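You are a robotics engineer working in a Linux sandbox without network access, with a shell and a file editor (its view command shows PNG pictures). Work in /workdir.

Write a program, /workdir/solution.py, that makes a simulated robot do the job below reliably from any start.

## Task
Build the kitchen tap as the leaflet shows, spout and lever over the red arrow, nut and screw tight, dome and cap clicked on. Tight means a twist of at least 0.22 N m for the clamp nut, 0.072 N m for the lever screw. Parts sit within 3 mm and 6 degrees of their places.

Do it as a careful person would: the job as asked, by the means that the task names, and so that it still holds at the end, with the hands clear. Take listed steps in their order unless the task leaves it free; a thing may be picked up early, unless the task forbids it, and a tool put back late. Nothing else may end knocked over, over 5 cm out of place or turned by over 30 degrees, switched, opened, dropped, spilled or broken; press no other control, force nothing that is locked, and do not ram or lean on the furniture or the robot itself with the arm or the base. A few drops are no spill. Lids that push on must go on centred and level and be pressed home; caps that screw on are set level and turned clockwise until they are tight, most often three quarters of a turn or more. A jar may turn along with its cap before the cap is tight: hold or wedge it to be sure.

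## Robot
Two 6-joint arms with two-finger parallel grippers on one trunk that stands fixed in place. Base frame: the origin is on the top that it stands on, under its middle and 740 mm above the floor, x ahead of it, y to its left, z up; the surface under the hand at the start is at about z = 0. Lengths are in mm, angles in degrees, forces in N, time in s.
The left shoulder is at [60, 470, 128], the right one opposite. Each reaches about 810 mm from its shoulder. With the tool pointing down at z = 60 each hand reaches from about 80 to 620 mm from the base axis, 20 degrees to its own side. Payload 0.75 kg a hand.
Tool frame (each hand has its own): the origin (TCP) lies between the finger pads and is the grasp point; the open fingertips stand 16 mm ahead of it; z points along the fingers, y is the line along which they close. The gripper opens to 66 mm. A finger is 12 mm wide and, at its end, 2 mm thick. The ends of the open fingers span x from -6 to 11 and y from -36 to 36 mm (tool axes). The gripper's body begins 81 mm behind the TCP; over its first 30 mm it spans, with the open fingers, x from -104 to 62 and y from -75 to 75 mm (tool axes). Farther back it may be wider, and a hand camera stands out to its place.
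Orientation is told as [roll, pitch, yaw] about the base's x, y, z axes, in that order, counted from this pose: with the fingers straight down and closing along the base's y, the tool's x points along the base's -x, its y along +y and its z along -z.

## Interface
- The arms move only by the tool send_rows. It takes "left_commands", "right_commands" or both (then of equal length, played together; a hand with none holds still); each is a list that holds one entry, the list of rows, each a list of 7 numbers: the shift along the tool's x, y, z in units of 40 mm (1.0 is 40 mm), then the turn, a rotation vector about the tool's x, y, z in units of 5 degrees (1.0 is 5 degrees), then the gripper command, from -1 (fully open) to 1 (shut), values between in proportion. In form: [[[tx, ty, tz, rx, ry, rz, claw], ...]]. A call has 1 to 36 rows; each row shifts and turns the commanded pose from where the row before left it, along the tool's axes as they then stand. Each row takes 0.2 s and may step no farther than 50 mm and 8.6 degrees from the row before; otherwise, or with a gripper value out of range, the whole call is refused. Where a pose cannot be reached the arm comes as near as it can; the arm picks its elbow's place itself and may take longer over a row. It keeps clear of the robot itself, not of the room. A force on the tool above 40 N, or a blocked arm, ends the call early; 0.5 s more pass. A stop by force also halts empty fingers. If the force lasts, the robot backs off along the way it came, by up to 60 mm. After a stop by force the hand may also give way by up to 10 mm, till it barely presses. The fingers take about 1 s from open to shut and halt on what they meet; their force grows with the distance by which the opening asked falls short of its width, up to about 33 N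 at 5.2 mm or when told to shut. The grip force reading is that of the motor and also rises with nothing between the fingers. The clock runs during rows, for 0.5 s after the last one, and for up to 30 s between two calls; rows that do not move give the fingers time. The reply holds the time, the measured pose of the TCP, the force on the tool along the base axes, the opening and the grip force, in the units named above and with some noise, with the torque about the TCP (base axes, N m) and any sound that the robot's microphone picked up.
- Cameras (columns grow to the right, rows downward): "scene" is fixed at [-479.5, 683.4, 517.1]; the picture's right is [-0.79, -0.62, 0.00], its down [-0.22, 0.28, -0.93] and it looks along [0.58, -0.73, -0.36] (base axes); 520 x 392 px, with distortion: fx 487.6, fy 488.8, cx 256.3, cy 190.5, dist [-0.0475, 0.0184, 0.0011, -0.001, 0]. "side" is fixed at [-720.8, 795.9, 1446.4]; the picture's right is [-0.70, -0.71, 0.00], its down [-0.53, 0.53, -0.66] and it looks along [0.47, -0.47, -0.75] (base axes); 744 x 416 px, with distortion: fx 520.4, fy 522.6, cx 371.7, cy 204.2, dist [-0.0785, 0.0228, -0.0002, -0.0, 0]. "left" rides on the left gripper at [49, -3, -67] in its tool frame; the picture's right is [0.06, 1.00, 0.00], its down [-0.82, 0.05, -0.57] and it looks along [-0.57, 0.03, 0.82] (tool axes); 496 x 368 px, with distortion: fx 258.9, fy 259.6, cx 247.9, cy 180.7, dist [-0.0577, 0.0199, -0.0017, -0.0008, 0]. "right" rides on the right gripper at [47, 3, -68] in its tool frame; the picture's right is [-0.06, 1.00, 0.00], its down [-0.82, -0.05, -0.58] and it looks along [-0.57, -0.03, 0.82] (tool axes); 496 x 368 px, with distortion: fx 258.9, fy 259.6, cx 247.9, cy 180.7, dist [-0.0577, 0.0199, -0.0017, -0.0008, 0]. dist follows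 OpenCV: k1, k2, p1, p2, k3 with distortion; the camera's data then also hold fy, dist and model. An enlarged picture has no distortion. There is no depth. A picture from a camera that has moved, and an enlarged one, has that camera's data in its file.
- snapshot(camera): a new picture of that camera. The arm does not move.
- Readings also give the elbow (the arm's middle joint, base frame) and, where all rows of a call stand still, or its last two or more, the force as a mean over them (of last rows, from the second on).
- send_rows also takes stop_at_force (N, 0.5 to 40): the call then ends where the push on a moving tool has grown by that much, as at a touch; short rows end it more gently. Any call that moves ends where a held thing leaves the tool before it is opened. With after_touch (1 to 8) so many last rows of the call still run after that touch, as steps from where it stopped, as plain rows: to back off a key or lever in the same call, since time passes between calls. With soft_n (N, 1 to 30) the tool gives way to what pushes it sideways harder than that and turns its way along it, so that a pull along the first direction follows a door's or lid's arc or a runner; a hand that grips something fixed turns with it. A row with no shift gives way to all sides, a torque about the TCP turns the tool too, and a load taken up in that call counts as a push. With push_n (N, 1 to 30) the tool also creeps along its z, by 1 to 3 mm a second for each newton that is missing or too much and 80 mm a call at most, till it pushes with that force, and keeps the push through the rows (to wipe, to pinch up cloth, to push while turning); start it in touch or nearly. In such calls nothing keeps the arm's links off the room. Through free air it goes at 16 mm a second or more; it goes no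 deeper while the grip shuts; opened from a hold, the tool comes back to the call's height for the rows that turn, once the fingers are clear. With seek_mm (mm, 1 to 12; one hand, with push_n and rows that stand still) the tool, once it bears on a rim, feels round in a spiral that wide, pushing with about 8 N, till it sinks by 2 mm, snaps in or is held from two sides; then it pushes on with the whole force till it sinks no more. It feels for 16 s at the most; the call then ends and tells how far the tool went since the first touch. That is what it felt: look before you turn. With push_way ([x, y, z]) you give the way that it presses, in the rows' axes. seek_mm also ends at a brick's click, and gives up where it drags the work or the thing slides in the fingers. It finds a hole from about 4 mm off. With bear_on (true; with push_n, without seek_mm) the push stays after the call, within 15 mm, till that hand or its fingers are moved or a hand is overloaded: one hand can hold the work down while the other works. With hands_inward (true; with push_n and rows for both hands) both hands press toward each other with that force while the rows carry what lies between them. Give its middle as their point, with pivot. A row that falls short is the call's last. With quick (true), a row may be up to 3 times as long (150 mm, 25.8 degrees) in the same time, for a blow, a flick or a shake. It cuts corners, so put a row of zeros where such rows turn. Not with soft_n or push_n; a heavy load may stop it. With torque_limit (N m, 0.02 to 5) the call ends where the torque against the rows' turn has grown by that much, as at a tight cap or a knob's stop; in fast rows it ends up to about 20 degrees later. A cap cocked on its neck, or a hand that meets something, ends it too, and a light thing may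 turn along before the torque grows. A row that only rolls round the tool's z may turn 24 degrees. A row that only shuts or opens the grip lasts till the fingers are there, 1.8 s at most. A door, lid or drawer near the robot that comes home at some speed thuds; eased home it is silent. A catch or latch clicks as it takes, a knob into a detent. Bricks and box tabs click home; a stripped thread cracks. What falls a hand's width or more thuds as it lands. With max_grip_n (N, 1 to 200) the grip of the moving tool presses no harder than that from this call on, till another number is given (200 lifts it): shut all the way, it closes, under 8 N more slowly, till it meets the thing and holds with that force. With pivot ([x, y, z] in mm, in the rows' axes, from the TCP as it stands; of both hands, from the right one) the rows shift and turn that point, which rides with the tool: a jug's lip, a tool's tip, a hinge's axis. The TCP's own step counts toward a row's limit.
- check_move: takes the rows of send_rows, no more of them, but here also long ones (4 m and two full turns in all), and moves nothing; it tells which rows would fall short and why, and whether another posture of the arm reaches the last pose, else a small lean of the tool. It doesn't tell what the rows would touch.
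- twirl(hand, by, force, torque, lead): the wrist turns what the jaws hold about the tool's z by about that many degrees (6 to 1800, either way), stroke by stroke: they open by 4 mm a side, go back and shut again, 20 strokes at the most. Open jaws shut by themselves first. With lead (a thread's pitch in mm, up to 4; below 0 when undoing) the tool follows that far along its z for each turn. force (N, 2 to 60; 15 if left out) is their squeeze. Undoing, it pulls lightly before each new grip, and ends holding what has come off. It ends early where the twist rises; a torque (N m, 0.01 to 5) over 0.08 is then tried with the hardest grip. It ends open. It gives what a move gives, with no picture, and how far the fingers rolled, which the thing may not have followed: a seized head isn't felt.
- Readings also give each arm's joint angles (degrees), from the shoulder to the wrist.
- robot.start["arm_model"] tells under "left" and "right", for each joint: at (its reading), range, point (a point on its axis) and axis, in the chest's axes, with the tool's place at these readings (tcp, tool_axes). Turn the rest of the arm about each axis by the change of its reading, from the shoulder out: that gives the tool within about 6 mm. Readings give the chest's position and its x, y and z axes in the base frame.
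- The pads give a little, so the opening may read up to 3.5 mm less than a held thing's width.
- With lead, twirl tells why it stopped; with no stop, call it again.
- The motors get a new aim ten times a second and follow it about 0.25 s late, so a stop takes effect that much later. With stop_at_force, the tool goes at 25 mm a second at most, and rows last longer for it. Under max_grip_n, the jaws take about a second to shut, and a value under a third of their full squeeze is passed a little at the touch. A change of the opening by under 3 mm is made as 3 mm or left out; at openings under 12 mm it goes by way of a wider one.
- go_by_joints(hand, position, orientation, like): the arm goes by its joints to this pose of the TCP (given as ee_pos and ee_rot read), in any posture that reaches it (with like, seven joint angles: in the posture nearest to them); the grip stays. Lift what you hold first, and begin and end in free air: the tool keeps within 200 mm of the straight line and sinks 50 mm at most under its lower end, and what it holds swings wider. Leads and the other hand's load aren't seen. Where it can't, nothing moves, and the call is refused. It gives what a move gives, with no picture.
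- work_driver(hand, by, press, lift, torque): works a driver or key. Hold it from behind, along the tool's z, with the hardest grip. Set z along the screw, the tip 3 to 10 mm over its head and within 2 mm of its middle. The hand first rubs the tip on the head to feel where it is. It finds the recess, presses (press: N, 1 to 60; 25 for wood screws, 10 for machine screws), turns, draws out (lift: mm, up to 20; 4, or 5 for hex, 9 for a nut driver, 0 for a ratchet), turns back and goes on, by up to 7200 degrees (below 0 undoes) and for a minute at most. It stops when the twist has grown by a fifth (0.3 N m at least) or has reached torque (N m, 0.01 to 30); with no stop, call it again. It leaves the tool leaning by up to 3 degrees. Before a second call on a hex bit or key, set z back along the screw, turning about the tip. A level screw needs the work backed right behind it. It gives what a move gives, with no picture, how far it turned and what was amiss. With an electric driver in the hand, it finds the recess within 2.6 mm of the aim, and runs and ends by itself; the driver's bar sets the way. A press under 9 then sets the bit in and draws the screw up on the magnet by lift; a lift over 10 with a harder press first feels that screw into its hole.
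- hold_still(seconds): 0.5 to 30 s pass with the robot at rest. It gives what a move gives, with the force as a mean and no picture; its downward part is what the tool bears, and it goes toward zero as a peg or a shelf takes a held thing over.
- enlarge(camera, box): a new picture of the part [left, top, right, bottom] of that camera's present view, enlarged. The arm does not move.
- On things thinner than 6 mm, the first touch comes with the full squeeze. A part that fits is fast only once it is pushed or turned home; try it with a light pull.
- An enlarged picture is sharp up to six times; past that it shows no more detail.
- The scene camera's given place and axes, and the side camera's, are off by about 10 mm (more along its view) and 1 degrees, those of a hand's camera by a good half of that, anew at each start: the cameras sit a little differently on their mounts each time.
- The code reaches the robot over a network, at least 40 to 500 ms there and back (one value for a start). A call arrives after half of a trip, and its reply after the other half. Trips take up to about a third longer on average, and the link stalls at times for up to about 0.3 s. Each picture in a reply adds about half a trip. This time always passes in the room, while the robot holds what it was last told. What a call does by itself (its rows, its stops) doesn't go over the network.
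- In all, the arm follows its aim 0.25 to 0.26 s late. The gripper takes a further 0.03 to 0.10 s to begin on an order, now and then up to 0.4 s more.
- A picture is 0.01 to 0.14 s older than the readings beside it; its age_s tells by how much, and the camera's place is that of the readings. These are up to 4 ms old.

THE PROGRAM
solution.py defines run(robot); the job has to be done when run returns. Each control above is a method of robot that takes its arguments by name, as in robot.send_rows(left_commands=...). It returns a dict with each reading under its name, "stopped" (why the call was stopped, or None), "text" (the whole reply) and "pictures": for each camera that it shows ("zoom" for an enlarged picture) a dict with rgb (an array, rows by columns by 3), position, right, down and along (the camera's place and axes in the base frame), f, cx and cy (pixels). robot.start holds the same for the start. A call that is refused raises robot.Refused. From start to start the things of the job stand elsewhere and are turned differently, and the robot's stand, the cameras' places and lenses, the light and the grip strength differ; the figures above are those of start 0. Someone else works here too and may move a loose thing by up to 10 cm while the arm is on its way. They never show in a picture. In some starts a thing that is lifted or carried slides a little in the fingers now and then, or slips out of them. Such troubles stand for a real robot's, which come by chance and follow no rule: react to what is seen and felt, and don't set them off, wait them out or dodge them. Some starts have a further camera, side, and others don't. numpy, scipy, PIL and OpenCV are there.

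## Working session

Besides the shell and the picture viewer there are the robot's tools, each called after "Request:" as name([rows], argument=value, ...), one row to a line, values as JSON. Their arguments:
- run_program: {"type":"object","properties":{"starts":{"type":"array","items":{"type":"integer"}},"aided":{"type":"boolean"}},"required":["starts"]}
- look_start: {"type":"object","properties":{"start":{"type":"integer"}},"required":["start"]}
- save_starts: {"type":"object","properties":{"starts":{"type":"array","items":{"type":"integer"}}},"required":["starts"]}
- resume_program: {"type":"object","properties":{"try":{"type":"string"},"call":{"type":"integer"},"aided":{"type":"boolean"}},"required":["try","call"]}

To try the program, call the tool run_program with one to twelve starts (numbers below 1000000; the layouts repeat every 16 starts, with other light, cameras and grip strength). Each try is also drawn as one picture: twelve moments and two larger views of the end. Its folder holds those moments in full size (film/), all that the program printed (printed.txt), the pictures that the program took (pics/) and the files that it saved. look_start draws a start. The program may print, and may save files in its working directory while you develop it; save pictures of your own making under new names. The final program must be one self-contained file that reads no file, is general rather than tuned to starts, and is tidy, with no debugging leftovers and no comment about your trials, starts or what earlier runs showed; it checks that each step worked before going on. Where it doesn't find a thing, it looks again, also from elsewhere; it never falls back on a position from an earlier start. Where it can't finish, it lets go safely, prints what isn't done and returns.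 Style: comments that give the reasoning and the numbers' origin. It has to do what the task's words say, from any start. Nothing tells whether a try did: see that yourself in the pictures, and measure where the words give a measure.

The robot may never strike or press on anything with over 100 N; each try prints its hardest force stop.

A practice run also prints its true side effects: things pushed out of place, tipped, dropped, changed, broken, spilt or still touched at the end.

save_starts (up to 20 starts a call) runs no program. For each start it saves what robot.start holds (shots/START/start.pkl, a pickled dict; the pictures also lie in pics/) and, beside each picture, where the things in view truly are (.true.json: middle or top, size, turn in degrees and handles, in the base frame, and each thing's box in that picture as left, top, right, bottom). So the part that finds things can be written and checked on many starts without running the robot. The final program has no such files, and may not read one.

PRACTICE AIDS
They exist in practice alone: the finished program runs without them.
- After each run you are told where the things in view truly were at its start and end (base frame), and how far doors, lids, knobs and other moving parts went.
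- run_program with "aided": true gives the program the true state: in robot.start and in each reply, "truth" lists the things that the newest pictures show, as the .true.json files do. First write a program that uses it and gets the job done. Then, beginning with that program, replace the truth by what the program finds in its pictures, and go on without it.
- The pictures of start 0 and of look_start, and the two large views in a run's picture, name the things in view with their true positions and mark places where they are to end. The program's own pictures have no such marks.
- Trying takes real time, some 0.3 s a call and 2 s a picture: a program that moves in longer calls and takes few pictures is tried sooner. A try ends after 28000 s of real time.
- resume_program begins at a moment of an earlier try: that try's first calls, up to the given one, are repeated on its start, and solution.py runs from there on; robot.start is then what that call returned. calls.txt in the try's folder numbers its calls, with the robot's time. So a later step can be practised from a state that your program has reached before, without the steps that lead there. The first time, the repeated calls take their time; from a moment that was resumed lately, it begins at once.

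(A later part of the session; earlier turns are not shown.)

```bash
cd /workdir && cat src/40_vision.py src/45_shapes.py src/46_parts.py
```

```text
# ---------------------------------------------------------------- fitting outlines to pictures

# An edge is told by a step in one mix of red, green and blue, which is higher inside the thing.
# Chrome takes any colour, so there a step of any kind counts.
ANY = np.zeros(3)
RED = np.array([1.0, -1.0, 0.0])
YELLOW = np.array([0.5, 0.5, -1.0])
PALE = np.array([0.7, 0.3, 0.0])
DARK = np.array([0.0, -0.4, -0.6])
BLUE = np.array([-1.0, -0.3, 0.8])
DIRECTIONS = 12  # edge directions told apart in coarse searches


class View:
    """One undistorted picture of a hand camera, with the joint angles at which it was taken."""

    def __init__(self, arm, picture):
        self.arm, self.q, self.width = arm, arm.joints_of(picture), arm.width
        self.rgb = np.ascontiguousarray(picture["rgb"])
        self.f, self.centre = picture["f"], np.array([picture["cx"], picture["cy"]])
        self.size = np.array(self.rgb.shape[1::-1])

    @property
    def camera(self):
        """Worked out anew each time, so that old pictures gain from a later calibration."""
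        return self.arm.tool_at(self.q) @ self.arm.mount

    def pixels(self, in_camera):
        return self.centre + self.f * in_camera[..., :2] / np.maximum(in_camera[..., 2:], 1.0)

    def project(self, points):
        return self.pixels(apply(inv(self.camera), points))

    def rays(self, pixels):
        flat = (np.asarray(pixels, float) - self.centre) / self.f
        return unit(np.concatenate([flat, np.ones_like(flat[..., :1])], -1) @ self.camera[:3, :3].T)

    def on_level(self, pixels, height):
        eye, rays = self.camera[:3, 3], self.rays(pixels)
        return eye + rays * (height - eye[2]) / np.minimum(rays[..., 2:], -1e-3)

    def shows(self, pixels, border=3):
        return ((pixels > border) & (pixels < self.size - 1 - border)).all(-1)

    def reduced(self, point, scale):
        """The same view shrunk, if need be, till a pixel is so many mm at that point."""
        factor = np.linalg.norm(point - self.camera[:3, 3]) / (self.f * scale)
        if factor > 0.9:
            return self
        small = copy.copy(self)
        small.rgb = cv2.resize(self.rgb, None, fx=factor, fy=factor, interpolation=cv2.INTER_AREA)
        small.f, small.centre = self.f * factor, (self.centre + 0.5) * factor - 0.5
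        small.size = np.array(small.rgb.shape[1::-1])
        return small

    def smooth(self):
        return cv2.GaussianBlur(self.rgb.astype(np.float32), (0, 0), 0.8)

    def mask_of(self, solids):
        """The pixels covered by convex solids, each given by points in the camera's frame."""
        mask = np.zeros(self.rgb.shape[:2], np.uint8)
        for solid in solids:
            corners = np.clip(self.pixels(solid), -5000, 5000)
            cv2.fillConvexPoly(mask, cv2.convexHull(np.round(corners).astype(np.int32)), 1)
        return mask

    def fingers(self):
        to_camera = inv(self.arm.mount)
        mask = self.mask_of([apply(to_camera, finger) for finger in finger_solids(self.width)])
        return cv2.dilate(mask, np.ones((7, 7), np.uint8))


class Outline:
    """Points along a thing's visible edges: place, direction, outward side and kind of edge."""

    def __init__(self):
        self.rows = np.zeros((0, 4, 3))

    def add(self, points, along, outward, mix):
        self.rows = np.concatenate([self.rows, np.stack(np.broadcast_arrays(points, along, outward, mix), 1)])

    def line(self, a, b, outward, mix, count):
        a, b = np.asarray(a, float), np.asarray(b, float)
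        self.add(a + (b - a) * np.linspace(0.12, 0.88, count)[:, None], unit(b - a), outward, mix)

    def circle(self, radius, height, mix, angles, outward=1):
        spokes = compass(angles)
        self.add(spokes * radius + Z * height, compass(angles + 90), spokes * outward, mix)

    def flanks(self, radius, low, high, eye, mix, count):
        """The two lines along which an upright cylinder turns away from the eye."""
        distance = math.hypot(*eye[:2])
        if distance > 1.5 * radius:
            spread = math.degrees(math.acos(radius / distance))
            for spoke in compass(swing(Z, X, eye) + np.array([spread, -spread])):
                self.line(spoke * radius + Z * low, spoke * radius + Z * high, spoke, mix, count)

    def keep(self, which):
        self.rows = self.rows[which]
        return self

    @property
    def points(self):
        return self.rows[:, 0]


class Overlay:
    """An outline laid over one picture."""

    def __init__(self, view, camera, outline, hidden):
        self.view, self.to_camera, self.outline, self.hidden = view, inv(camera), outline, hidden
        self.image = view.smooth()
        self.slopes = np.stack([cv2.Sobel(self.image, cv2.CV_32F, *d, ksize=3) / 8 for d in ((1, 0), (0, 1))])
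        # Most of any picture is plain, so the median slope is the camera's grain.
        self.grain = max(0.8, float(np.median(np.linalg.norm(self.slopes[0, ::3, ::3], axis=-1))))

    def lay(self, T):
        """Model points in sight, their pixels, outward normals in the picture and colour mixes."""
        relative = self.to_camera @ T
        points, along, outward, mix = self.outline(inv(relative)[:3, 3]).rows.transpose(1, 0, 2)
        at, ahead, outside = (self.view.pixels(apply(relative, points + 0.1 * d)) for d in (0, along, outward))
        normals = unit(ahead - at)[:, ::-1] * [1, -1]
        normals *= np.where(((outside - at) * normals).sum(1, keepdims=True) < 0, -1, 1)
        seen = self.view.shows(at)
        columns, rows = np.round(at[seen]).astype(int).T
        seen[seen] = self.hidden[rows, columns] == 0
        return points[seen], at[seen], normals[seen], mix[seen]

    def edge_maps(self):
        """For each direction, how clearly (0 to 1) each pixel lies on an edge of that direction."""
        return edge_maps(self.slopes, self.grain) * (self.hidden == 0)

    def slide(self, T, reach):
        """The best place for the outline within reach (mm) across the line of sight, and its score."""
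        points, at, normals, _ = self.lay(T)
        if len(at) < 12:
            return T, 0.0
        scale = apply(self.to_camera @ T, points.mean(0))[2] / self.view.f
        span = int(min(reach / scale, 150)) + 1
        votes = np.zeros((2 * span + 1, 2 * span + 1), np.float32)
        for corner, direction in zip(np.round(at).astype(int) - span, direction_of(normals)):
            (left, top), (right, bottom) = np.maximum(corner, 0), np.minimum(corner + 2 * span + 1, self.view.size)
            votes[top - corner[1]:bottom - corner[1], left - corner[0]:right - corner[0]] += \
                self.edge_maps[direction, top:bottom, left:right]
        _, score, _, best = cv2.minMaxLoc(votes)
        return shift((np.array(best) - span) * scale @ self.to_camera[:2, :3]) @ T, score / (len(at) + 10)

    def match(self, T, reach):
        """For each model point, the likeliest edge within reach (pixels) along its normal."""
        points, at, normals, mix = self.lay(T)
        if not len(at):
            return points, at, normals, np.zeros(0)
        steps = np.arange(-reach - 3.5, reach + 3.6, 0.5)
        grid = (at[:, None] + normals[:, None] * steps[:, None]).astype(np.float32)
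        colours = cv2.remap(self.image, grid, None, cv2.INTER_LINEAR, borderMode=cv2.BORDER_REPLICATE)
        fall = colours[:, :-2] - colours[:, 2:]
        rise = np.where(mix.any(1)[:, None], 1.5 * np.einsum("nsc,nc->ns", fall, mix), np.linalg.norm(fall, axis=2))
        before, here, after, steps = rise[:, 4:-6], rise[:, 5:-5], rise[:, 6:-4], steps[6:-6]
        sharp = here - np.minimum(rise[:, :-10], rise[:, 10:]).clip(0)  # a shadow's slope goes on to both sides
        clarity = np.where((here >= before) & (here > after) & (sharp > 2.5 * self.grain) & (sharp > 0.3 * here),
                           sharp / (np.abs(sharp) + 8 * self.grain), 0)
        pick = np.arange(len(at)), (clarity * np.exp(-0.5 * (steps / reach) ** 2)).argmax(1)
        between = 0.25 * (before[pick] - after[pick]) / np.minimum(before[pick] - 2 * here[pick] + after[pick], -1e-6)
        offsets = steps[pick[1]] + np.clip(between, -0.5, 0.5)
        return points, at + normals * offsets[:, None], normals, clarity[pick]


def direction_of(normals):
    return np.round(np.arctan2(normals[..., 1], normals[..., 0]) / np.pi * DIRECTIONS).astype(int) % DIRECTIONS


def edge_maps(slopes, grain):
    xx, xy, yy = ((slopes[i] * slopes[j]).sum(-1) for i, j in ((0, 0), (0, 1), (1, 1)))
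    energy = xx + yy + 1e-6
    # Dividing by the strongest slope nearby keeps a glaring edge as thin as a faint one.
    clarity = np.sqrt(energy / (cv2.dilate(energy, np.ones((5, 5), np.uint8)) + (5 * grain) ** 2))
    maps = []
    for c, s, _ in compass(np.arange(DIRECTIONS) * 180 / DIRECTIONS).tolist():
        maps.append(clarity * ((c * c * xx + 2 * c * s * xy + s * s * yy) / energy) ** 4)
    return np.array(maps)


Fit = collections.namedtuple("Fit", "pose share count information")


def refine(overlays, T, expected, spread, reaches=(4, 3, 2, 1.5)):
    """Move a pose until its outline lies on the pictures' edges.

    spread tells how far (degrees about, mm along its own axes) the pose may be from the expected one.
    The result's share is the part of the outline in sight that found an edge.
    """
    x, prior = to_six(inv(expected) @ T), np.diag(1 / np.square(np.asarray(spread, float)))
    for reach in reaches:
        matches = [overlay.match(expected @ from_six(x), reach) for overlay in overlays]
        clarity = np.concatenate([match[3] for match in matches])
        if len(clarity) < 12:
            return Fit(T, 0.0, 0, np.zeros((6, 6)))

        def misses(six, origin=expected):
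            moved = origin @ from_six(six)
            return np.concatenate([((o.view.pixels(apply(o.to_camera @ moved, points)) - found) * normals).sum(1)
                                   for o, (points, found, normals, _) in zip(overlays, matches)])

        for _ in range(3):
            miss, slope = jacobian(misses, x)
            weights = clarity / (1 + (miss / (0.3 * reach)) ** 2)
            x = x - np.linalg.solve(slope.T * weights @ slope + prior, slope.T @ (weights * miss) + prior @ x)
    T = expected @ from_six(x)
    miss, slope = jacobian(lambda six: misses(six, T), np.zeros(6))
    hits = (np.abs(miss) < 1.0) & (clarity > 0)
    return Fit(T, hits.mean(), int(hits.sum()), slope[hits].T @ slope[hits])


# ---------------------------------------------------------------- the stand and the hand

# The stand's frame lies on the bench under the tap body, with x along the red arrow.
SLAB_TOP, SLAB_BACK, SLAB_FRONT, SLAB_SIDE, SLAB_BEVEL = 50.0, -74.5, 75.5, 55.0, 2.5
BODY_RADIUS, BODY_TOP = 20.5, 124.0
ARROW = np.c_[[67.1, 50.9, 50.9, 37.5, 37.5, 50.9, 50.9], [0, 16, 5.3, 5.3, -5.3, -5.3, -16], [SLAB_TOP] * 7]


def stand_outline(eye):
    outline = Outline()
    for a, b in zip(ARROW, np.roll(ARROW, -1, 0)):
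        outline.line(a, b, cross(b - a, Z), RED, int(np.linalg.norm(b - a) / 2.4))
    corners = np.array([(SLAB_FRONT, SLAB_SIDE, SLAB_TOP), (SLAB_BACK, SLAB_SIDE, SLAB_TOP),
                        (SLAB_BACK, -SLAB_SIDE, SLAB_TOP), (SLAB_FRONT, -SLAB_SIDE, SLAB_TOP)])
    for a, b in zip(corners, np.roll(corners, -1, 0)):
        outward = unit(cross(b - a, Z))
        behind = (a - eye) @ outward
        if behind > 0:  # only the far edges stand out against the bench
            bevel = SLAB_BEVEL * (outward if behind > eye[2] - SLAB_TOP else Z)
            outline.line(a - bevel, b - bevel, outward, PALE, 20)
    # Drop what the body hides: lines of sight that pass through it below its top.
    sight = outline.points[:, None] + (eye - outline.points)[:, None] * \
        np.linspace(0, (BODY_TOP + 2 - SLAB_TOP) / max(eye[2] - SLAB_TOP, 80), 30)[:, None]
    outline.keep(np.hypot(sight[..., 0], sight[..., 1]).min(1) > BODY_RADIUS + 2)
    outline.flanks(BODY_RADIUS, SLAB_TOP, BODY_TOP, eye, YELLOW, 16)
    facing = swing(Z, X, eye)
    spread = math.degrees(math.acos(min(1.0, BODY_RADIUS / math.hypot(*eye[:2]))))
    far_rim = facing + np.linspace(spread + 6, 354 - spread, 30)
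    outline.circle(BODY_RADIUS, BODY_TOP, YELLOW, far_rim[np.abs(wrap(far_rim - 180)) > 16])  # but for the notch
    if spread > 50:
        outline.circle(BODY_RADIUS, SLAB_TOP, YELLOW, facing + np.linspace(6 - spread, spread - 6, 20))
    return outline


# A fingertip ends 15.8 mm ahead of the TCP and spans x from -1.3 to 8.7, so its middle is off the tool's axis.
TIP_Z, TIP_FAR, TIP_NEAR, TIP_THICKNESS = 15.8, -1.3, 8.7, 1.6
FINGER_TAPER = [0.38, 0.2, 0.11, 0.42]  # growth per mm behind the tip: far side, camera side, inner face, back


def finger_section(width, back):
    """Corners of the +y finger some mm behind its tip: far inner, near inner, near outer, far outer."""
    far, near = TIP_FAR - FINGER_TAPER[0] * back, TIP_NEAR + FINGER_TAPER[1] * back
    inner = width / 2 + FINGER_TAPER[2] * back
    outer = width / 2 + TIP_THICKNESS + FINGER_TAPER[3] * min(back, 56)
    return np.c_[[far, near, near, far], [inner, inner, outer, outer], np.full(4, TIP_Z - back)]


def finger_solids(width):
    """Each finger as two convex pieces: the blade, and the knuckle beside the camera."""
    blade = np.vstack([finger_section(width, back) for back in (0, 56, 75)])
    knuckle = np.vstack([finger_section(width, 54), finger_section(width, 64) + 9 * X,
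                         finger_section(width, 76) + 6 * X])
    return [solid * [1, side, 1] for solid in (blade, knuckle) for side in (1, -1)]


def finger_outline(width):
    outline = Outline()
    for side in (1, -1):
        tip, root = (finger_section(width, back) * [1, side, 1] for back in (0, 14))
        outline.line(tip[0], tip[1], -side * Y, DARK, 14)
        outline.line(tip[0], root[0], -side * Y, DARK, 14)
        outline.line(tip[2], root[2], X, DARK, 14)
    return outline


# ---------------------------------------------------------------- the parts

class Prism:
    """A piece of a part, upright in its own frame: round (a radius) or flat-sided (corners).

    edges names those that show well. A chrome wall mirrors the bench, so its foot does not.
    """

    def __init__(self, section, low, high, edges, mix=ANY, hole=False, frame=np.eye(4)):
        self.low, self.high, self.edges, self.mix, self.hole, self.frame = low, high, edges, mix, hole, frame
        self.radius = section if np.isscalar(section) else None
        self.corners = compass(np.arange(0, 360, 15)) * section if self.radius else section
        sides = np.roll(self.corners, -1, 0) - self.corners
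        self.normals = unit(np.cross(sides, Z))
        if self.radius:
            angles = np.linspace(0, 360, 20 + 4 * int(section / 3), endpoint=False)
            self.rim = compass(angles) * section, compass(angles + 90), compass(angles)
        else:
            counts = np.clip(np.linalg.norm(sides, axis=1) / 3, 4, 40).astype(int)
            which, part = np.array([(k, (i + 0.5) / n) for k, n in enumerate(counts) for i in range(n)]).T
            which = which.astype(int)
            self.rim = self.corners[which] + sides[which] * part[:, None], unit(sides)[which], self.normals[which]

    @property
    def hull(self):
        return apply(self.frame, np.vstack([self.corners + Z * self.low, self.corners + Z * self.high]))

    def skin(self):
        """Points all over its wall and top."""
        heights = np.linspace(self.low, self.high, 2 + int((self.high - self.low) / 4))
        return apply(self.frame, np.vstack([self.rim[0] + Z * height for height in heights]
                                           + [self.rim[0] * share + Z * self.high for share in np.arange(0, 1, 0.125)]))

    def holds(self, points):
        """Which points are inside; a margin of 0.15 mm keeps an edge from hiding itself."""
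        local, margin = apply(inv(self.frame), points), -0.15 if self.hole else 0.15
        inside = (local[:, 2] > self.low + margin) & (local[:, 2] < self.high - margin)
        if self.radius:
            inside &= local[:, 0] ** 2 + local[:, 1] ** 2 < (self.radius - margin) ** 2
        else:
            inside[inside] = (local[inside] @ self.normals.T < (self.corners * self.normals).sum(1) - margin).all(1)
        return inside

    def outline(self, eye):
        eye, outline = apply(inv(self.frame), eye), Outline()
        points, along, outward = self.rim
        for name, height, facing in (("top", self.high, eye[2] > self.high), ("foot", self.low, eye[2] < self.low)):
            if name in self.edges:
                side = -outward if self.hole else outward
                between_faces = (((eye - points) * side).sum(1) > 0) == facing
                outline.add(points + Z * height, along, side, np.where(between_faces[:, None], ANY, self.mix))
        if "sides" in self.edges:
            count = int(np.clip((self.high - self.low) / 2.5, 4, 24))
            if self.radius:
                outline.flanks(self.radius, self.low, self.high, eye, self.mix, count)
            else:
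                facing = ((eye - self.corners) * self.normals).sum(1) > 0
                for corner in self.corners[facing != np.roll(facing, 1)]:
                    outline.line(corner + Z * self.low, corner + Z * self.high, corner - self.corners.mean(0),
                                 self.mix, count)
        outline.rows[:, :3] = outline.rows[:, :3] @ self.frame[:3, :3].T
        outline.rows[:, 0] += self.frame[:3, 3]
        return outline


def box(back, front, side):
    return np.array([(front, side, 0), (back, side, 0), (back, -side, 0), (front, -side, 0)], float)


def twelve_sided(radius):
    return compass(np.arange(15, 360, 30)) * radius


SIGHT_STEPS = np.r_[0.6, np.arange(1.5, 30, 1.5), np.arange(30, 120, 3)]


class Part:
    """A part in the frame it has on the tap: the origin under its hub, x along the arrow."""

    def __init__(self, name, pieces, seat, entry, span, tips, yaws=range(0, 360, 15), period=0, detail=0.25,
                 rests=((0, 0),)):
        self.name, self.pieces = name, pieces
        self.seat, self.entry = seat, entry  # the origin's height when home, and where it first meets the tap
        self.span, self.tips, self.yaws = span, tips, yaws  # the grip: its width, height and possible turns
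        self.period = period  # the turn after which it looks the same again; 0 for a round part
        self.detail = detail  # mm to a pixel for fitting it
        self.rests = [shift(Z * height) @ turn(Y * tilt) for height, tilt in rests]  # how it can lie on the bench
        self.solids = [piece.hull for piece in pieces if not piece.hole]
        self.corners = np.vstack(self.solids)
        self.skin = np.vstack([piece.skin() for piece in pieces if not piece.hole])
        self.skin = self.skin[np.unique(np.round(self.skin / 3), axis=0, return_index=True)[1]]

    def holds(self, points):
        inside = np.zeros(len(points), bool)
        for piece in self.pieces:
            inside[piece.holds(points)] = not piece.hole
        return inside

    def hides(self, points, eye):
        sight = points[:, None] + unit(eye - points)[:, None] * SIGHT_STEPS[:, None]
        return self.holds(sight.reshape(-1, 3)).reshape(sight.shape[:2]).any(1)

    def outline(self, eye):
        outline = Outline()
        outline.rows = np.concatenate([piece.outline(eye).rows for piece in self.pieces if piece.edges])
        return outline.keep(~self.hides(outline.points, eye))


BODY = Prism(BODY_RADIUS, SLAB_TOP, BODY_TOP, "")
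SLAB = Prism(box(SLAB_BACK, SLAB_FRONT, SLAB_SIDE), 0, SLAB_TOP, "")
BASE_RING = Part("base ring", [
    Prism(28.0, 0, 10, "top"), Prism(22.6, 9.4, 10, "top", hole=True), Prism(21.45, 0, 9.15, "top", hole=True),
], seat=50, entry=124, span=54, tips=2.5)
SPOUT = Part("spout", [
    Prism(25.9, 0, 48, "top"), Prism(9, 30, 185, "sides", frame=shift(Z * 16) @ turn(Y * 72)),
    Prism(10, 52, 80, "", frame=shift(X * 181)), Prism(21.3, 0, 48, "top", hole=True),
], seat=60, entry=124, span=50, tips=40, yaws=(90, 270), period=360, detail=0.35, rests=((6.3, 14), (0, 0)))
SLIP_RING = Part("slip ring", [
    Prism(26.0, 0, 5, "top foot"), Prism(21.4, 1, 5, "top foot", hole=True), Prism(22.4, 0, 1, "", hole=True),
], seat=108, entry=124, span=50, tips=1.0, rests=((12, 0), (0, 0)))
CARTRIDGE = Part("cartridge", [
    Prism(17.5, 0, 33.5, "top foot sides"), Prism(12.1, 33.5, 48, "top foot sides"),
    Prism(box(-4.75, 4.75, 4.75), 48, 66, "top foot sides", YELLOW),
    Prism(box(-20.5, -17, 3), 23, 33, "top foot sides", RED),
], seat=91, entry=124, span=24, tips=37, period=360)
NUT = Part("clamp nut", [
    Prism(twelve_sided(24.4), 0, 14, "top foot sides", YELLOW), Prism(twelve_sided(13.35), 0, 14, "top", hole=True),
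], seat=114, entry=124, span=47, tips=3, yaws=range(0, 360, 30), period=30)
DOME = Part("dome", [
    Prism(27.9, 0, 17.9, "top"), Prism(24.8, 17, 23, "top"), Prism(14.3, 0, 25, "top", hole=True),
], seat=114, entry=128, span=54, tips=6)
LEVER = Part("lever", [
    Prism(18.5, 0, 16.5, ""), Prism(17.6, 16, 18, "top"), Prism(box(18.5, 83.5, 6.5), 7, 14.3, "top"),
    Prism(2.8, 0, 18, "top", hole=True),
], seat=142, entry=157, span=37, tips=5, yaws=(0, 30, 150, 180, 210, 330), period=360, rests=((1.9, 6), (0, 0)))
SCREW = Part("screw", [
    Prism(4.3, 0, 3.2, "foot sides"), Prism(3.7, 3, 4, "top"), Prism(2.3, -14, 0, "foot sides"),
], seat=160, entry=174, span=8.6, tips=0.5, yaws=(0,), period=360, detail=0.1, rests=((4.2, 80),))
CAP = Part("cap", [Prism(10.95, 0, 8.5, "top foot sides")], seat=160, entry=164, span=22, tips=2.5, detail=0.18)
PARTS = [BASE_RING, SPOUT, SLIP_RING, CARTRIDGE, NUT, DOME, LEVER, SCREW, CAP]  # in the leaflet's order


def fit_part(view, part, guesses, reach, spread, detail=0.25):
    """The pose near any of the guesses at which the part's outline best matches the picture."""
    coarse, fine = (Overlay(v, v.camera, part.outline, v.fingers())
                    for v in (view.reduced(guesses[0][:3, 3], detail * k) for k in (3, 1)))
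    starts = sorted((coarse.slide(T, reach) for T in guesses), key=lambda start: -start[1])[:3]
    fits = [refine([fine], refine([coarse], T, T, spread, (3, 2)).pose, T, spread) for T, _ in starts]
    return max(fits, key=lambda fit: fit.count * fit.share)
```

```bash
cd /workdir && cat src/50_calib.py src/60_room.py src/70_cell.py src/80_handling.py
```

```text
# ---------------------------------------------------------------- calibration

def colour_masks(view):
    """Where a picture is brass-yellow and where it is red, by ratios, which the light changes little."""
    r, g, b = view.smooth().transpose(2, 0, 1) + 4
    return (b < 0.55 * r) & (b < 0.66 * g) & (g > 0.6 * r), (g < 0.56 * r) & (b < 0.62 * r) & (b > 0.72 * g)


def fit_stand(view, expected, reach):
    """The stand's pose as this view has it, sought within reach (mm) of the expected one."""
    camera = view.camera
    middle = apply(expected, Z * SLAB_TOP)
    scale = np.linalg.norm(middle - camera[:3, 3]) / view.f
    span = int(reach / scale) + 1
    found = [np.pad(mask.astype(np.float32), span) for mask in colour_masks(view)]
    overlay = Overlay(view, camera, stand_outline, view.fingers())
    starts = []
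    for roll in (-8, -4, 0, 4, 8):  # the wrist's zero errors also turn the picture
        T = shift(middle) @ turn(unit(middle - camera[:3, 3]) * roll) @ shift(-middle) @ expected
        drawn = [view.mask_of([apply(inv(camera) @ T, solid)]).astype(np.float32) for solid in (BODY.hull, ARROW)]
        votes = sum(cv2.matchTemplate(a, b - 0.6 * cv2.blur(b, (31, 31)), cv2.TM_CCORR) / (b.sum() + 300)
                    for a, b in zip(found, drawn))
        _, score, _, best = cv2.minMaxLoc(votes)
        starts.append((score, shift(camera[:3, :2] @ (np.array(best) - span) * scale) @ T))
    starts = [T for _, T in sorted(starts, key=lambda s: -s[0])[:2]]
    fits = [refine([overlay], T, T, [4] * 3 + [15] * 3, (12, 9, 6, 4, 3, 2, 1.5)) for T in starts]
    return max(fits, key=lambda fit: fit.count)


def spot_stand(view):
    """The stand's pose if this picture shows it: a red patch of the arrow's size (400 mm2) beside brass."""
    masks = colour_masks(view)
    _, _, stats, middles = cv2.connectedComponentsWithStats(masks[1].astype(np.uint8))
    for area, middle in zip(stats[1:, cv2.CC_STAT_AREA], view.on_level(middles[1:], SLAB_TOP)):
        depth = apply(inv(view.camera), middle)[2]
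        if 150 < area * (depth / view.f) ** 2 < 800 and depth < 600:
            def likeness(T):
                drawn = [view.mask_of([apply(inv(view.camera) @ T, solid)]) for solid in (BODY.hull, ARROW)]
                return sum((a * b).sum() / (b.sum() + 20) for a, b in zip(masks, drawn))

            guess = max((shift(middle) @ turn(Z * yaw) @ shift(-ARROW.mean(0)) for yaw in range(0, 360, 10)),
                        key=likeness)
            if likeness(guess) > 1 and convincing(fit := fit_stand(view, guess, 20)):
                return fit.pose
    return None


def convincing(fit):
    return fit.share > 0.7 and fit.count > 70


def fit_fingers(view, reach):
    """The tool's pose in the camera's frame, from the two fingertips."""
    overlay = Overlay(view, np.eye(4), lambda eye: finger_outline(view.width), np.zeros(view.rgb.shape[:2]))
    expected = inv(view.arm.mount)
    starts = [overlay.slide(shift(Z * depth) @ expected, reach) for depth in range(-reach, reach + 1, 2)]
    starts = [T for T, _ in sorted(starts, key=lambda s: -s[1])[:4]]
    fits = [refine([overlay], T, expected, [0.6] * 3 + [12] * 3, (5, 3, 2, 1.5)) for T in starts]
    return max(fits, key=lambda fit: fit.count)


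class Calibration:
    """Finds both arms' errors and the stand's pose from all sightings of the stand and of the fingers."""

    def __init__(self, arms, stand):
        self.arms, self.stand = arms, stand
        self.sightings = []

    def note(self, arm, q, in_camera, information, floor):
        """floor is the error (degrees, mm) left however sharp the picture is: gear play and flex."""
        doubt = np.linalg.inv(information + 1e-4 * np.eye(6)) + np.diag(np.repeat(floor, 3) ** 2)
        self.sightings.append((arm, q, in_camera, np.linalg.cholesky(np.linalg.inv(doubt)).T))

    def add_stand(self, view, reach):
        fit = fit_stand(view, self.stand, reach)
        good = convincing(fit)
        if good:
            self.note(view.arm, view.q, inv(view.camera) @ fit.pose, fit.information, (0.08, 0.25))
            self.solve()
        return good

    def add_fingers(self, view, reach):
        fit = fit_fingers(view, reach)
        good = fit.share > 0.8 and fit.count > 65
        if good:
            self.note(view.arm, None, fit.pose, fit.information, (0.15, 0.1))
            self.solve()
        return good

    def adopt(self, x):
        self.stand = pose(rot(Z * x[2]), (x[0], x[1], 0))
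        for arm, errors in zip(self.arms, x[3:].reshape(2, -1)):
            arm.set_errors(errors)

    def misses(self, x):
        self.adopt(x)
        result = []
        for arm, q, in_camera, weight in self.sightings:
            expected = inv(arm.mount) if q is None else inv(arm.tool_at(q) @ arm.mount) @ self.stand
            result.append(weight @ to_six(inv(in_camera) @ expected))
        return np.concatenate(result)

    def solve(self):
        x = np.concatenate([self.stand[:2, 3], [heading(self.stand)]] + [arm.errors for arm in self.arms])
        prior = np.diag(np.r_[0, 0, 0, np.tile(ERROR_SPREAD ** -2, 2)])
        for tolerance in (300, 20, 4):  # first let a new sighting pull, then discount any that disagrees
            miss, slope = jacobian(self.misses, x, 0.01)
            weights = np.repeat(1 / (1 + (miss.reshape(-1, 6) ** 2).sum(1) / tolerance ** 2), 6)
            x = x - np.linalg.solve(slope.T * weights @ slope + prior + 1e-6 * np.eye(len(x)),
                                    slope.T @ (weights * miss) + prior @ x)
        self.adopt(x)


# ---------------------------------------------------------------- keeping clear of things

@functools.lru_cache(None)
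def hand_balls(opening):
    """The hand as balls (x, y, z, radius); those far from the tips are padded, since they stray more."""
    balls = [(55, 0, -75, 18), (35, 0, -80, 14), (-50, 0, -125, 22), (-100, 12, -127, 36), (-100, -12, -127, 36)]
    balls += [(0, y, -97, 24) for y in range(-60, 61, 20)] + [(0, 0, z, 42) for z in (-125, -160, -200)]
    for back in (1, 4, 8, 13, 19, 27, 37, 49, 62, 76):
        (far, inner, z), _, (near, outer, _), _ = finger_section(opening, back)
        near, half = near + 0.13 * back, (outer - inner) / 2
        for x in np.linspace(far + half, near - half, 4):
            balls += [(x, side * (inner + half), z, half + 0.07 * back) for side in (1, -1)]
    return np.array(balls, float)


def arm_balls(arm, q, opening, load=None):
    """Centres and radii of balls round the forearm, the hand and the points that it carries."""
    links = arm.chain.links(q + arm.zeros)
    elbow, wrist = (apply(arm.base @ links[k], arm.chain.points[k]) for k in (2, 4))
    balls = hand_balls(round(opening))
    if load is not None:
        balls = np.vstack([balls, np.c_[load, np.ones(len(load))]])
    centres = apply(arm.base @ links[-1] @ arm.chain.tool, balls[:, :3])
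    return np.vstack([centres, np.linspace(elbow, wrist, 10)]), np.r_[balls[:, 3], np.full(10, 38)]


def load_of(part, held):
    return None if part is None else apply(held, part.skin[::max(1, len(part.skin) // 150)])


class Room:
    """Everything that an arm must not touch, as a cloud of points over the bench."""

    def __init__(self, clouds):
        self.tree = cKDTree(np.vstack(clouds))

    def distance(self, points, limit=80):
        return np.minimum(self.tree.query(points, distance_upper_bound=limit)[0], limit)

    def gap(self, arm, q, opening, load=None, bench=True):
        centres, radii = arm_balls(arm, q, opening, load)
        free = self.distance(centres) - radii
        above = (centres[:, 2] - radii)[bench | (radii > 6)]  # fingertips have to come down to the bench
        return min(free.min(), above.min())

    def gap_along(self, arm, path, load):
        gaps = []
        for a, b in zip(path, path[1:]):
            count = 2 + int(np.abs(b - a) @ [10, 10, 8, 4, 4, 2] / 25)  # mm that the hand moves per degree
            gaps += [self.gap(arm, q, arm.width, load) for q in np.linspace(a, b, count)]
        return min(gaps)

    def route(self, arm, end):
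        """Up, across and down, at the lowest height that leaves room for the arm's 20 mm of play."""
        load, routes = load_of(arm.part, arm.held), []
        for height in (0, 110, 160, 210, 250, 290, 330, 380):
            up, down = raised(arm, arm.q, height), raised(arm, end, height)[::-1]
            gap = min(self.gap_along(arm, [up[-1], down[0]], load),
                      self.gap_along(arm, [arm.q] + up, load) + 22, self.gap_along(arm, down + [end], load) + 22)
            routes.append((gap - height / 100, up[1:] + down))
            if gap > 22:
                return routes[-1][1]
        gap, path = max(routes, key=lambda route: route[0])
        if gap < 4:
            raise Trouble(f"the {arm.side} arm has no clear way")
        return path


def raised(arm, q, height):
    """Joint angles from q up to a height: straight up while that is in reach, then by the shoulder."""
    path = [q]
    while len(path) < 12 and (T := arm.tool_at(path[-1]))[2, 3] < height - 5:
        rise = min(40, height - T[2, 3])
        q = arm.solve(shift(Z * rise) @ T)
        path.append(path[-1] - np.eye(6)[1] * rise / 9 if q is None else q)
    return path


def effort(a, b):
    """Roughly the seconds between two postures."""
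    return (np.abs(a - b) * [1.6, 1.6, 1.3, 1, 1, 1]).max() / 36


def attitude(yaw, pitch=0.0):
    """Fingers down, turned by yaw; a positive pitch swings them towards the camera's side."""
    return turn(Z * yaw) @ DOWN @ turn(Y * pitch)


def viewpoints(arm, target, distances, pitches):
    """Postures that have the target in the upper half of the picture, where the fingers never are."""
    for distance, pitch, yaw in itertools.product(distances, pitches, range(0, 360, 15)):
        sight = apply(arm.mount, distance * unit(np.array([0, -0.2, 1])))
        q = arm.solve(shift(target) @ attitude(yaw, pitch) @ shift(-sight), spare=6)
        if q is not None and q[2] > 30 and abs(q[3]) < 80:
            yield q


# ---------------------------------------------------------------- the two arms on their bench

def grid(xs, ys, zs):
    return np.stack(np.meshgrid(xs, ys, zs, indexing="ij"), -1).reshape(-1, 3).astype(float)


def robot_cloud(arms):
    """The post in the middle, which leans backwards, and the arms' feet."""
    pieces = [Prism(52, 0, 50, ""), Prism(40, 50, 120, ""), Prism(22, 0, 500, "", frame=shift(Z * 100) @ turn(Y * -15))]
    for arm in arms:
        foot = shift(arm.chain.shoulder * [1, 1, 0])
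        pieces += [Prism(radius, 0, height, "", frame=foot) for radius, height in ((108, 8), (68, 85), (55, 170))]
    return np.vstack([piece.skin()[::2] for piece in pieces])


class Cell:
    """What is known of the bench, and how the arms get about on it."""

    def __init__(self, robot):
        self.robot = robot
        self.arms = [Arm(robot, "left"), Arm(robot, "right")]
        self.body = robot_cloud(self.arms)
        # Until the bench has been seen, the hands stay as high as they start, and higher over its far end.
        ys = np.arange(-600, 600, 20)
        self.clutter = np.vstack([grid(np.arange(0, 520, 20), ys, 215), grid(np.arange(520, 800, 20), ys, 270)])
        self.calibration = None
        self.places = {}  # the pose of each part that has been found
        self.overviews, self.details = [], []

    @property
    def stand(self):
        return self.calibration.stand

    def other(self, arm):
        return self.arms[arm is self.arms[0]]

    def room(self, *but):
        clouds = [self.body, self.clutter] + [apply(T, part.skin) for part, T in self.places.items() if part not in but]
        if self.calibration:
            clouds += [apply(self.stand, piece.skin()) for piece in (SLAB, BODY) if piece not in but]
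        return Room(clouds)

    def park(self, arm):
        """Fold an arm up in front of its own shoulder, out of the other one's way."""
        parked = np.array([8.0, -22, 0, 0, 0, 0]) + [0, 0, 95, 0, 100, 0]
        if np.abs(arm.q - parked)[:3].max() > 8:
            arm.follow(self.room().route(arm, parked))

    def travel(self, arm, q):
        if arm.tool_at(q)[1, 3] * np.sign(arm.chain.shoulder[1]) < 380:
            self.park(self.other(arm))
        arm.follow(self.room().route(arm, q))

    def clear_viewpoints(self, arm, target, distances, pitches):
        """Viewpoints with room for the arm and a free line of sight, the nearest first."""
        room, load = self.room(), load_of(arm.part, arm.held)
        for q in sorted(viewpoints(arm, target, distances, pitches), key=lambda q: effort(q, arm.q)):
            if room.gap(arm, q, arm.width, load) > 25:
                yield q

    def scan(self, arm, spots):
        """Pictures from high over these spots: one whole, and four enlarged enough to show a screw."""
        for spot in spots:
            q = next(self.clear_viewpoints(arm, np.r_[spot, 0], (365, 400), (24, 16)), None)
            if q is not None:
                self.travel(arm, q)
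                self.overviews.append(arm.picture((0, 0), (1, 1)))
                for corner in itertools.product((0.07, 0.47), (0.0, 0.40)):
                    self.details.append(arm.picture(corner, np.add(corner, 0.46)))

    def find_stand(self):
        for view in self.overviews:
            found = spot_stand(view)
            if found is not None:
                self.calibration = Calibration(self.arms, pose(rot(Z * heading(found)), found[:3, 3] * [1, 1, 0]))
                self.calibration.add_stand(view, 30)
                return
        raise Trouble("the stand with the tap body is nowhere in sight")

    def calibrate(self, arm, distances, pitches, count):
        """Look at the stand from postures as unlike each other as can be."""
        options = np.array(list(self.clear_viewpoints(arm, apply(self.stand, Z * 80), distances, pitches)))
        chosen = [arm.q]
        for _ in range(min(count, len(options))):
            apart = np.linalg.norm((options[:, None] - chosen) * [3, 2, 1.5, 1, 1.5, 0.6], axis=2).min(1)
            chosen.append(options[apart.argmax()])
        good = 0
        for q in sorted(chosen[1:], key=lambda q: q[5] * -np.sign(arm.q[5])):
            self.travel(arm, q)
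            view = arm.look(apply(self.stand, np.vstack([SLAB.hull[4:], BODY.hull])), 25 if good < 2 else 8)
            good += self.calibration.add_stand(view, 70 if good < 3 else 20)
        return good

    def get_bearings(self):
        for arm in self.arms:
            self.scan(arm, np.array([(400, 110), (190, 90), (130, 260), (390, 320)]) * [1, np.sign(arm.chain.shoulder[1])])
        self.find_stand()
        for arm in self.arms[::-1]:
            any(self.calibration.add_fingers(view, 36) for view in self.overviews if view.arm is arm)
            for _ in range(4):
                if self.calibration.add_fingers(arm.look(apply(arm.tool, finger_outline(arm.width).points), 4), 8):
                    break
                self.calibrate(arm, (300, 360), (-10, 10, 30), 1)
            self.calibrate(arm, (280, 340, 400), (-15, 0, 15, 30), 6)


# ---------------------------------------------------------------- taking parts and putting them down

HOVER = 55  # from this far above its grip, the hand's camera sees a part whole, above the fingers
LYING = [0.7, 0.7, 10, 10, 10, 1.5]  # how far a fit may stray from a guess: degrees, then mm
HELD = [4, 4, 4, 2, 2, 2]


def grip_on(part, yaw, pitch):
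    """The tool's pose in the part's frame, with the fingertips' lower corners at the part's gripping height."""
    return shift(Z * (part.tips + 5 * abs(math.sin(math.radians(pitch))))) @ attitude(yaw, pitch) @ shift(-TIP)


def same_way(part, T, like):
    """Of the poses in which the part looks the same as in T, the one turned most like the other."""
    angle = swing(T[:3, 2], T[:3, 0], like[:3, 0])
    return T @ turn(Z * (angle - (wrap(angle, part.period) if part.period else 0)))


class Handling(Cell):

    def opening_for(self, part):
        return min(FULL_OPENING, part.span + 14)

    def grips(self, arm, part, T, pitches):
        """The ways in which an arm can take a part lying at T, the roomiest first."""
        room, opening, options = self.room(part), self.opening_for(part), []
        for yaw, pitch in itertools.product(part.yaws, pitches):
            grip = grip_on(part, yaw, pitch)
            path = [arm.solve(shift(Z * rise) @ T @ grip, spare=5) for rise in (0, 18, 36, HOVER)]
            if all(q is not None and abs(q[3]) < 80 for q in path):
                gap = min(room.gap(arm, q, opening, bench=False) for q in path)
                if gap > 1:
                    stretch = max(0, 40 - path[-1][2])
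                    options.append((abs(pitch) / 4 + effort(arm.q, path[-1]) + stretch / 4 - min(gap, 14), len(options), grip))
        return [grip for _, _, grip in sorted(options)]

    def relook(self, arm, part, reach):
        """Fit a part afresh from where the arm is."""
        T = self.places[part]
        view = arm.look(apply(T, part.corners), reach)
        fit = fit_part(view, part, [T], reach, LYING, part.detail)
        if fit.share < 0.5:
            raise Trouble(f"the {part.name} is not where it was")
        self.places[part] = same_way(part, fit.pose, T)
        return self.places[part]

    def take(self, arm, part, grip):
        arm.opening = self.opening_for(part)
        self.travel(arm, arm.solve(shift(Z * HOVER) @ self.places[part] @ grip))
        T = self.relook(arm, part, 10)
        arm.settle(shift(Z * (part.corners[:, 2].clip(None, 48).max() - part.tips + 4)) @ T @ grip, across=1.5, upright=3)
        arm.settle(T @ grip, across=0.8, tries=8)
        arm.part, arm.held = part, inv(arm.tool) @ self.places.pop(part)
        arm.grip(0)
        arm.nudge(Z * 45, speed=10)
        self.check_hold(arm)

    def check_hold(self, arm):
        """Measure how the part sits in the fingers."""
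        part = arm.part
        if abs(arm.width - part.span + 1) > 4:
            raise Trouble(f"the {part.name} is not in the fingers")
        T = arm.tool @ arm.held
        fit = fit_part(arm.look(apply(T, part.corners), 6), part, [T], 6, HELD, part.detail)
        if fit.share < 0.4:
            raise Trouble(f"the {part.name} sits askew in the fingers")
        arm.held = inv(arm.tool) @ same_way(part, fit.pose, T)

    def ways_to(self, arm, part, held, T, rises, period):
        """Poses like T, but for turns that don't matter, to which the arm can lower a part that it holds so."""
        room, options = self.room(part, BODY, *self.fitted), []
        for yaw in range(0, 360, period or 15):
            goal = shift(T[:3, 3]) @ turn(Z * yaw) @ pose(T[:3, :3])
            path = [arm.solve(shift(Z * rise) @ goal @ inv(held), spare=6) for rise in rises]
            if all(q is not None for q in path):
                gap = min(room.gap(arm, q, self.opening_for(part), bench=False) for q in path[1:])
                if gap > 5:
                    options.append((abs(path[0][5]) / 30 + max(0, 45 - path[-1][2]) / 4 - min(gap, 20), yaw, goal))
        return [goal for _, _, goal in sorted(options)]

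    def let_go(self, arm, rise=45):
        part = arm.part
        self.places[part], arm.part = arm.tool @ arm.held, None
        arm.grip(self.opening_for(part))
        arm.nudge(Z * rise, speed=12)

    def free_spots(self, part):
        """Bare places on the bench between the arms, the roomiest first."""
        spots = grid(np.arange(120, 420, 15), np.arange(-90, 300, 15), 10)
        room = self.room(part).distance(spots, 200).clip(None, np.abs(part.corners[:, 0]).max() + 45)
        return spots[np.argsort(np.abs(spots[:, 1]) / 50 + spots[:, 0] / 100 - room)] * [1, 1, 0]

    def bring(self, part):
        """Move a part to where the fitting arm can take it straight from above."""
        for arm in sorted(self.arms, key=lambda arm: np.linalg.norm(self.places[part][:3, 3] - arm.chain.shoulder)):
            for grip in self.grips(arm, part, self.places[part], (0, 12, -12, 24, -24))[:4]:
                for spot in self.free_spots(part)[:150]:
                    T = shift(spot) @ part.rests[-1 if part is SLIP_RING else 0]
                    if self.fitter.solve(shift(spot + Z * 140) @ DOWN) is None:
                        continue
                    for goal in self.ways_to(arm, part, inv(grip), T, (0, 20, HOVER), 0)[:3]:
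                        if self.grips(self.fitter, part, goal, (0,)):
                            self.take(arm, part, grip)
                            return self.set_down(arm, goal)
        raise Trouble(f"the {part.name} is out of reach")

    def set_down(self, arm, goal):
        self.travel(arm, arm.solve(shift(Z * 40) @ goal @ inv(arm.held), spare=0))
        self.check_hold(arm)
        arm.settle(shift(Z * 3) @ goal @ inv(arm.held), arm.held[:3, 3], across=3, upright=2)
        arm.sink(arm.held[:3, 3], goal[2, 3] - 1, 4, step=2)
        self.let_go(arm)
```

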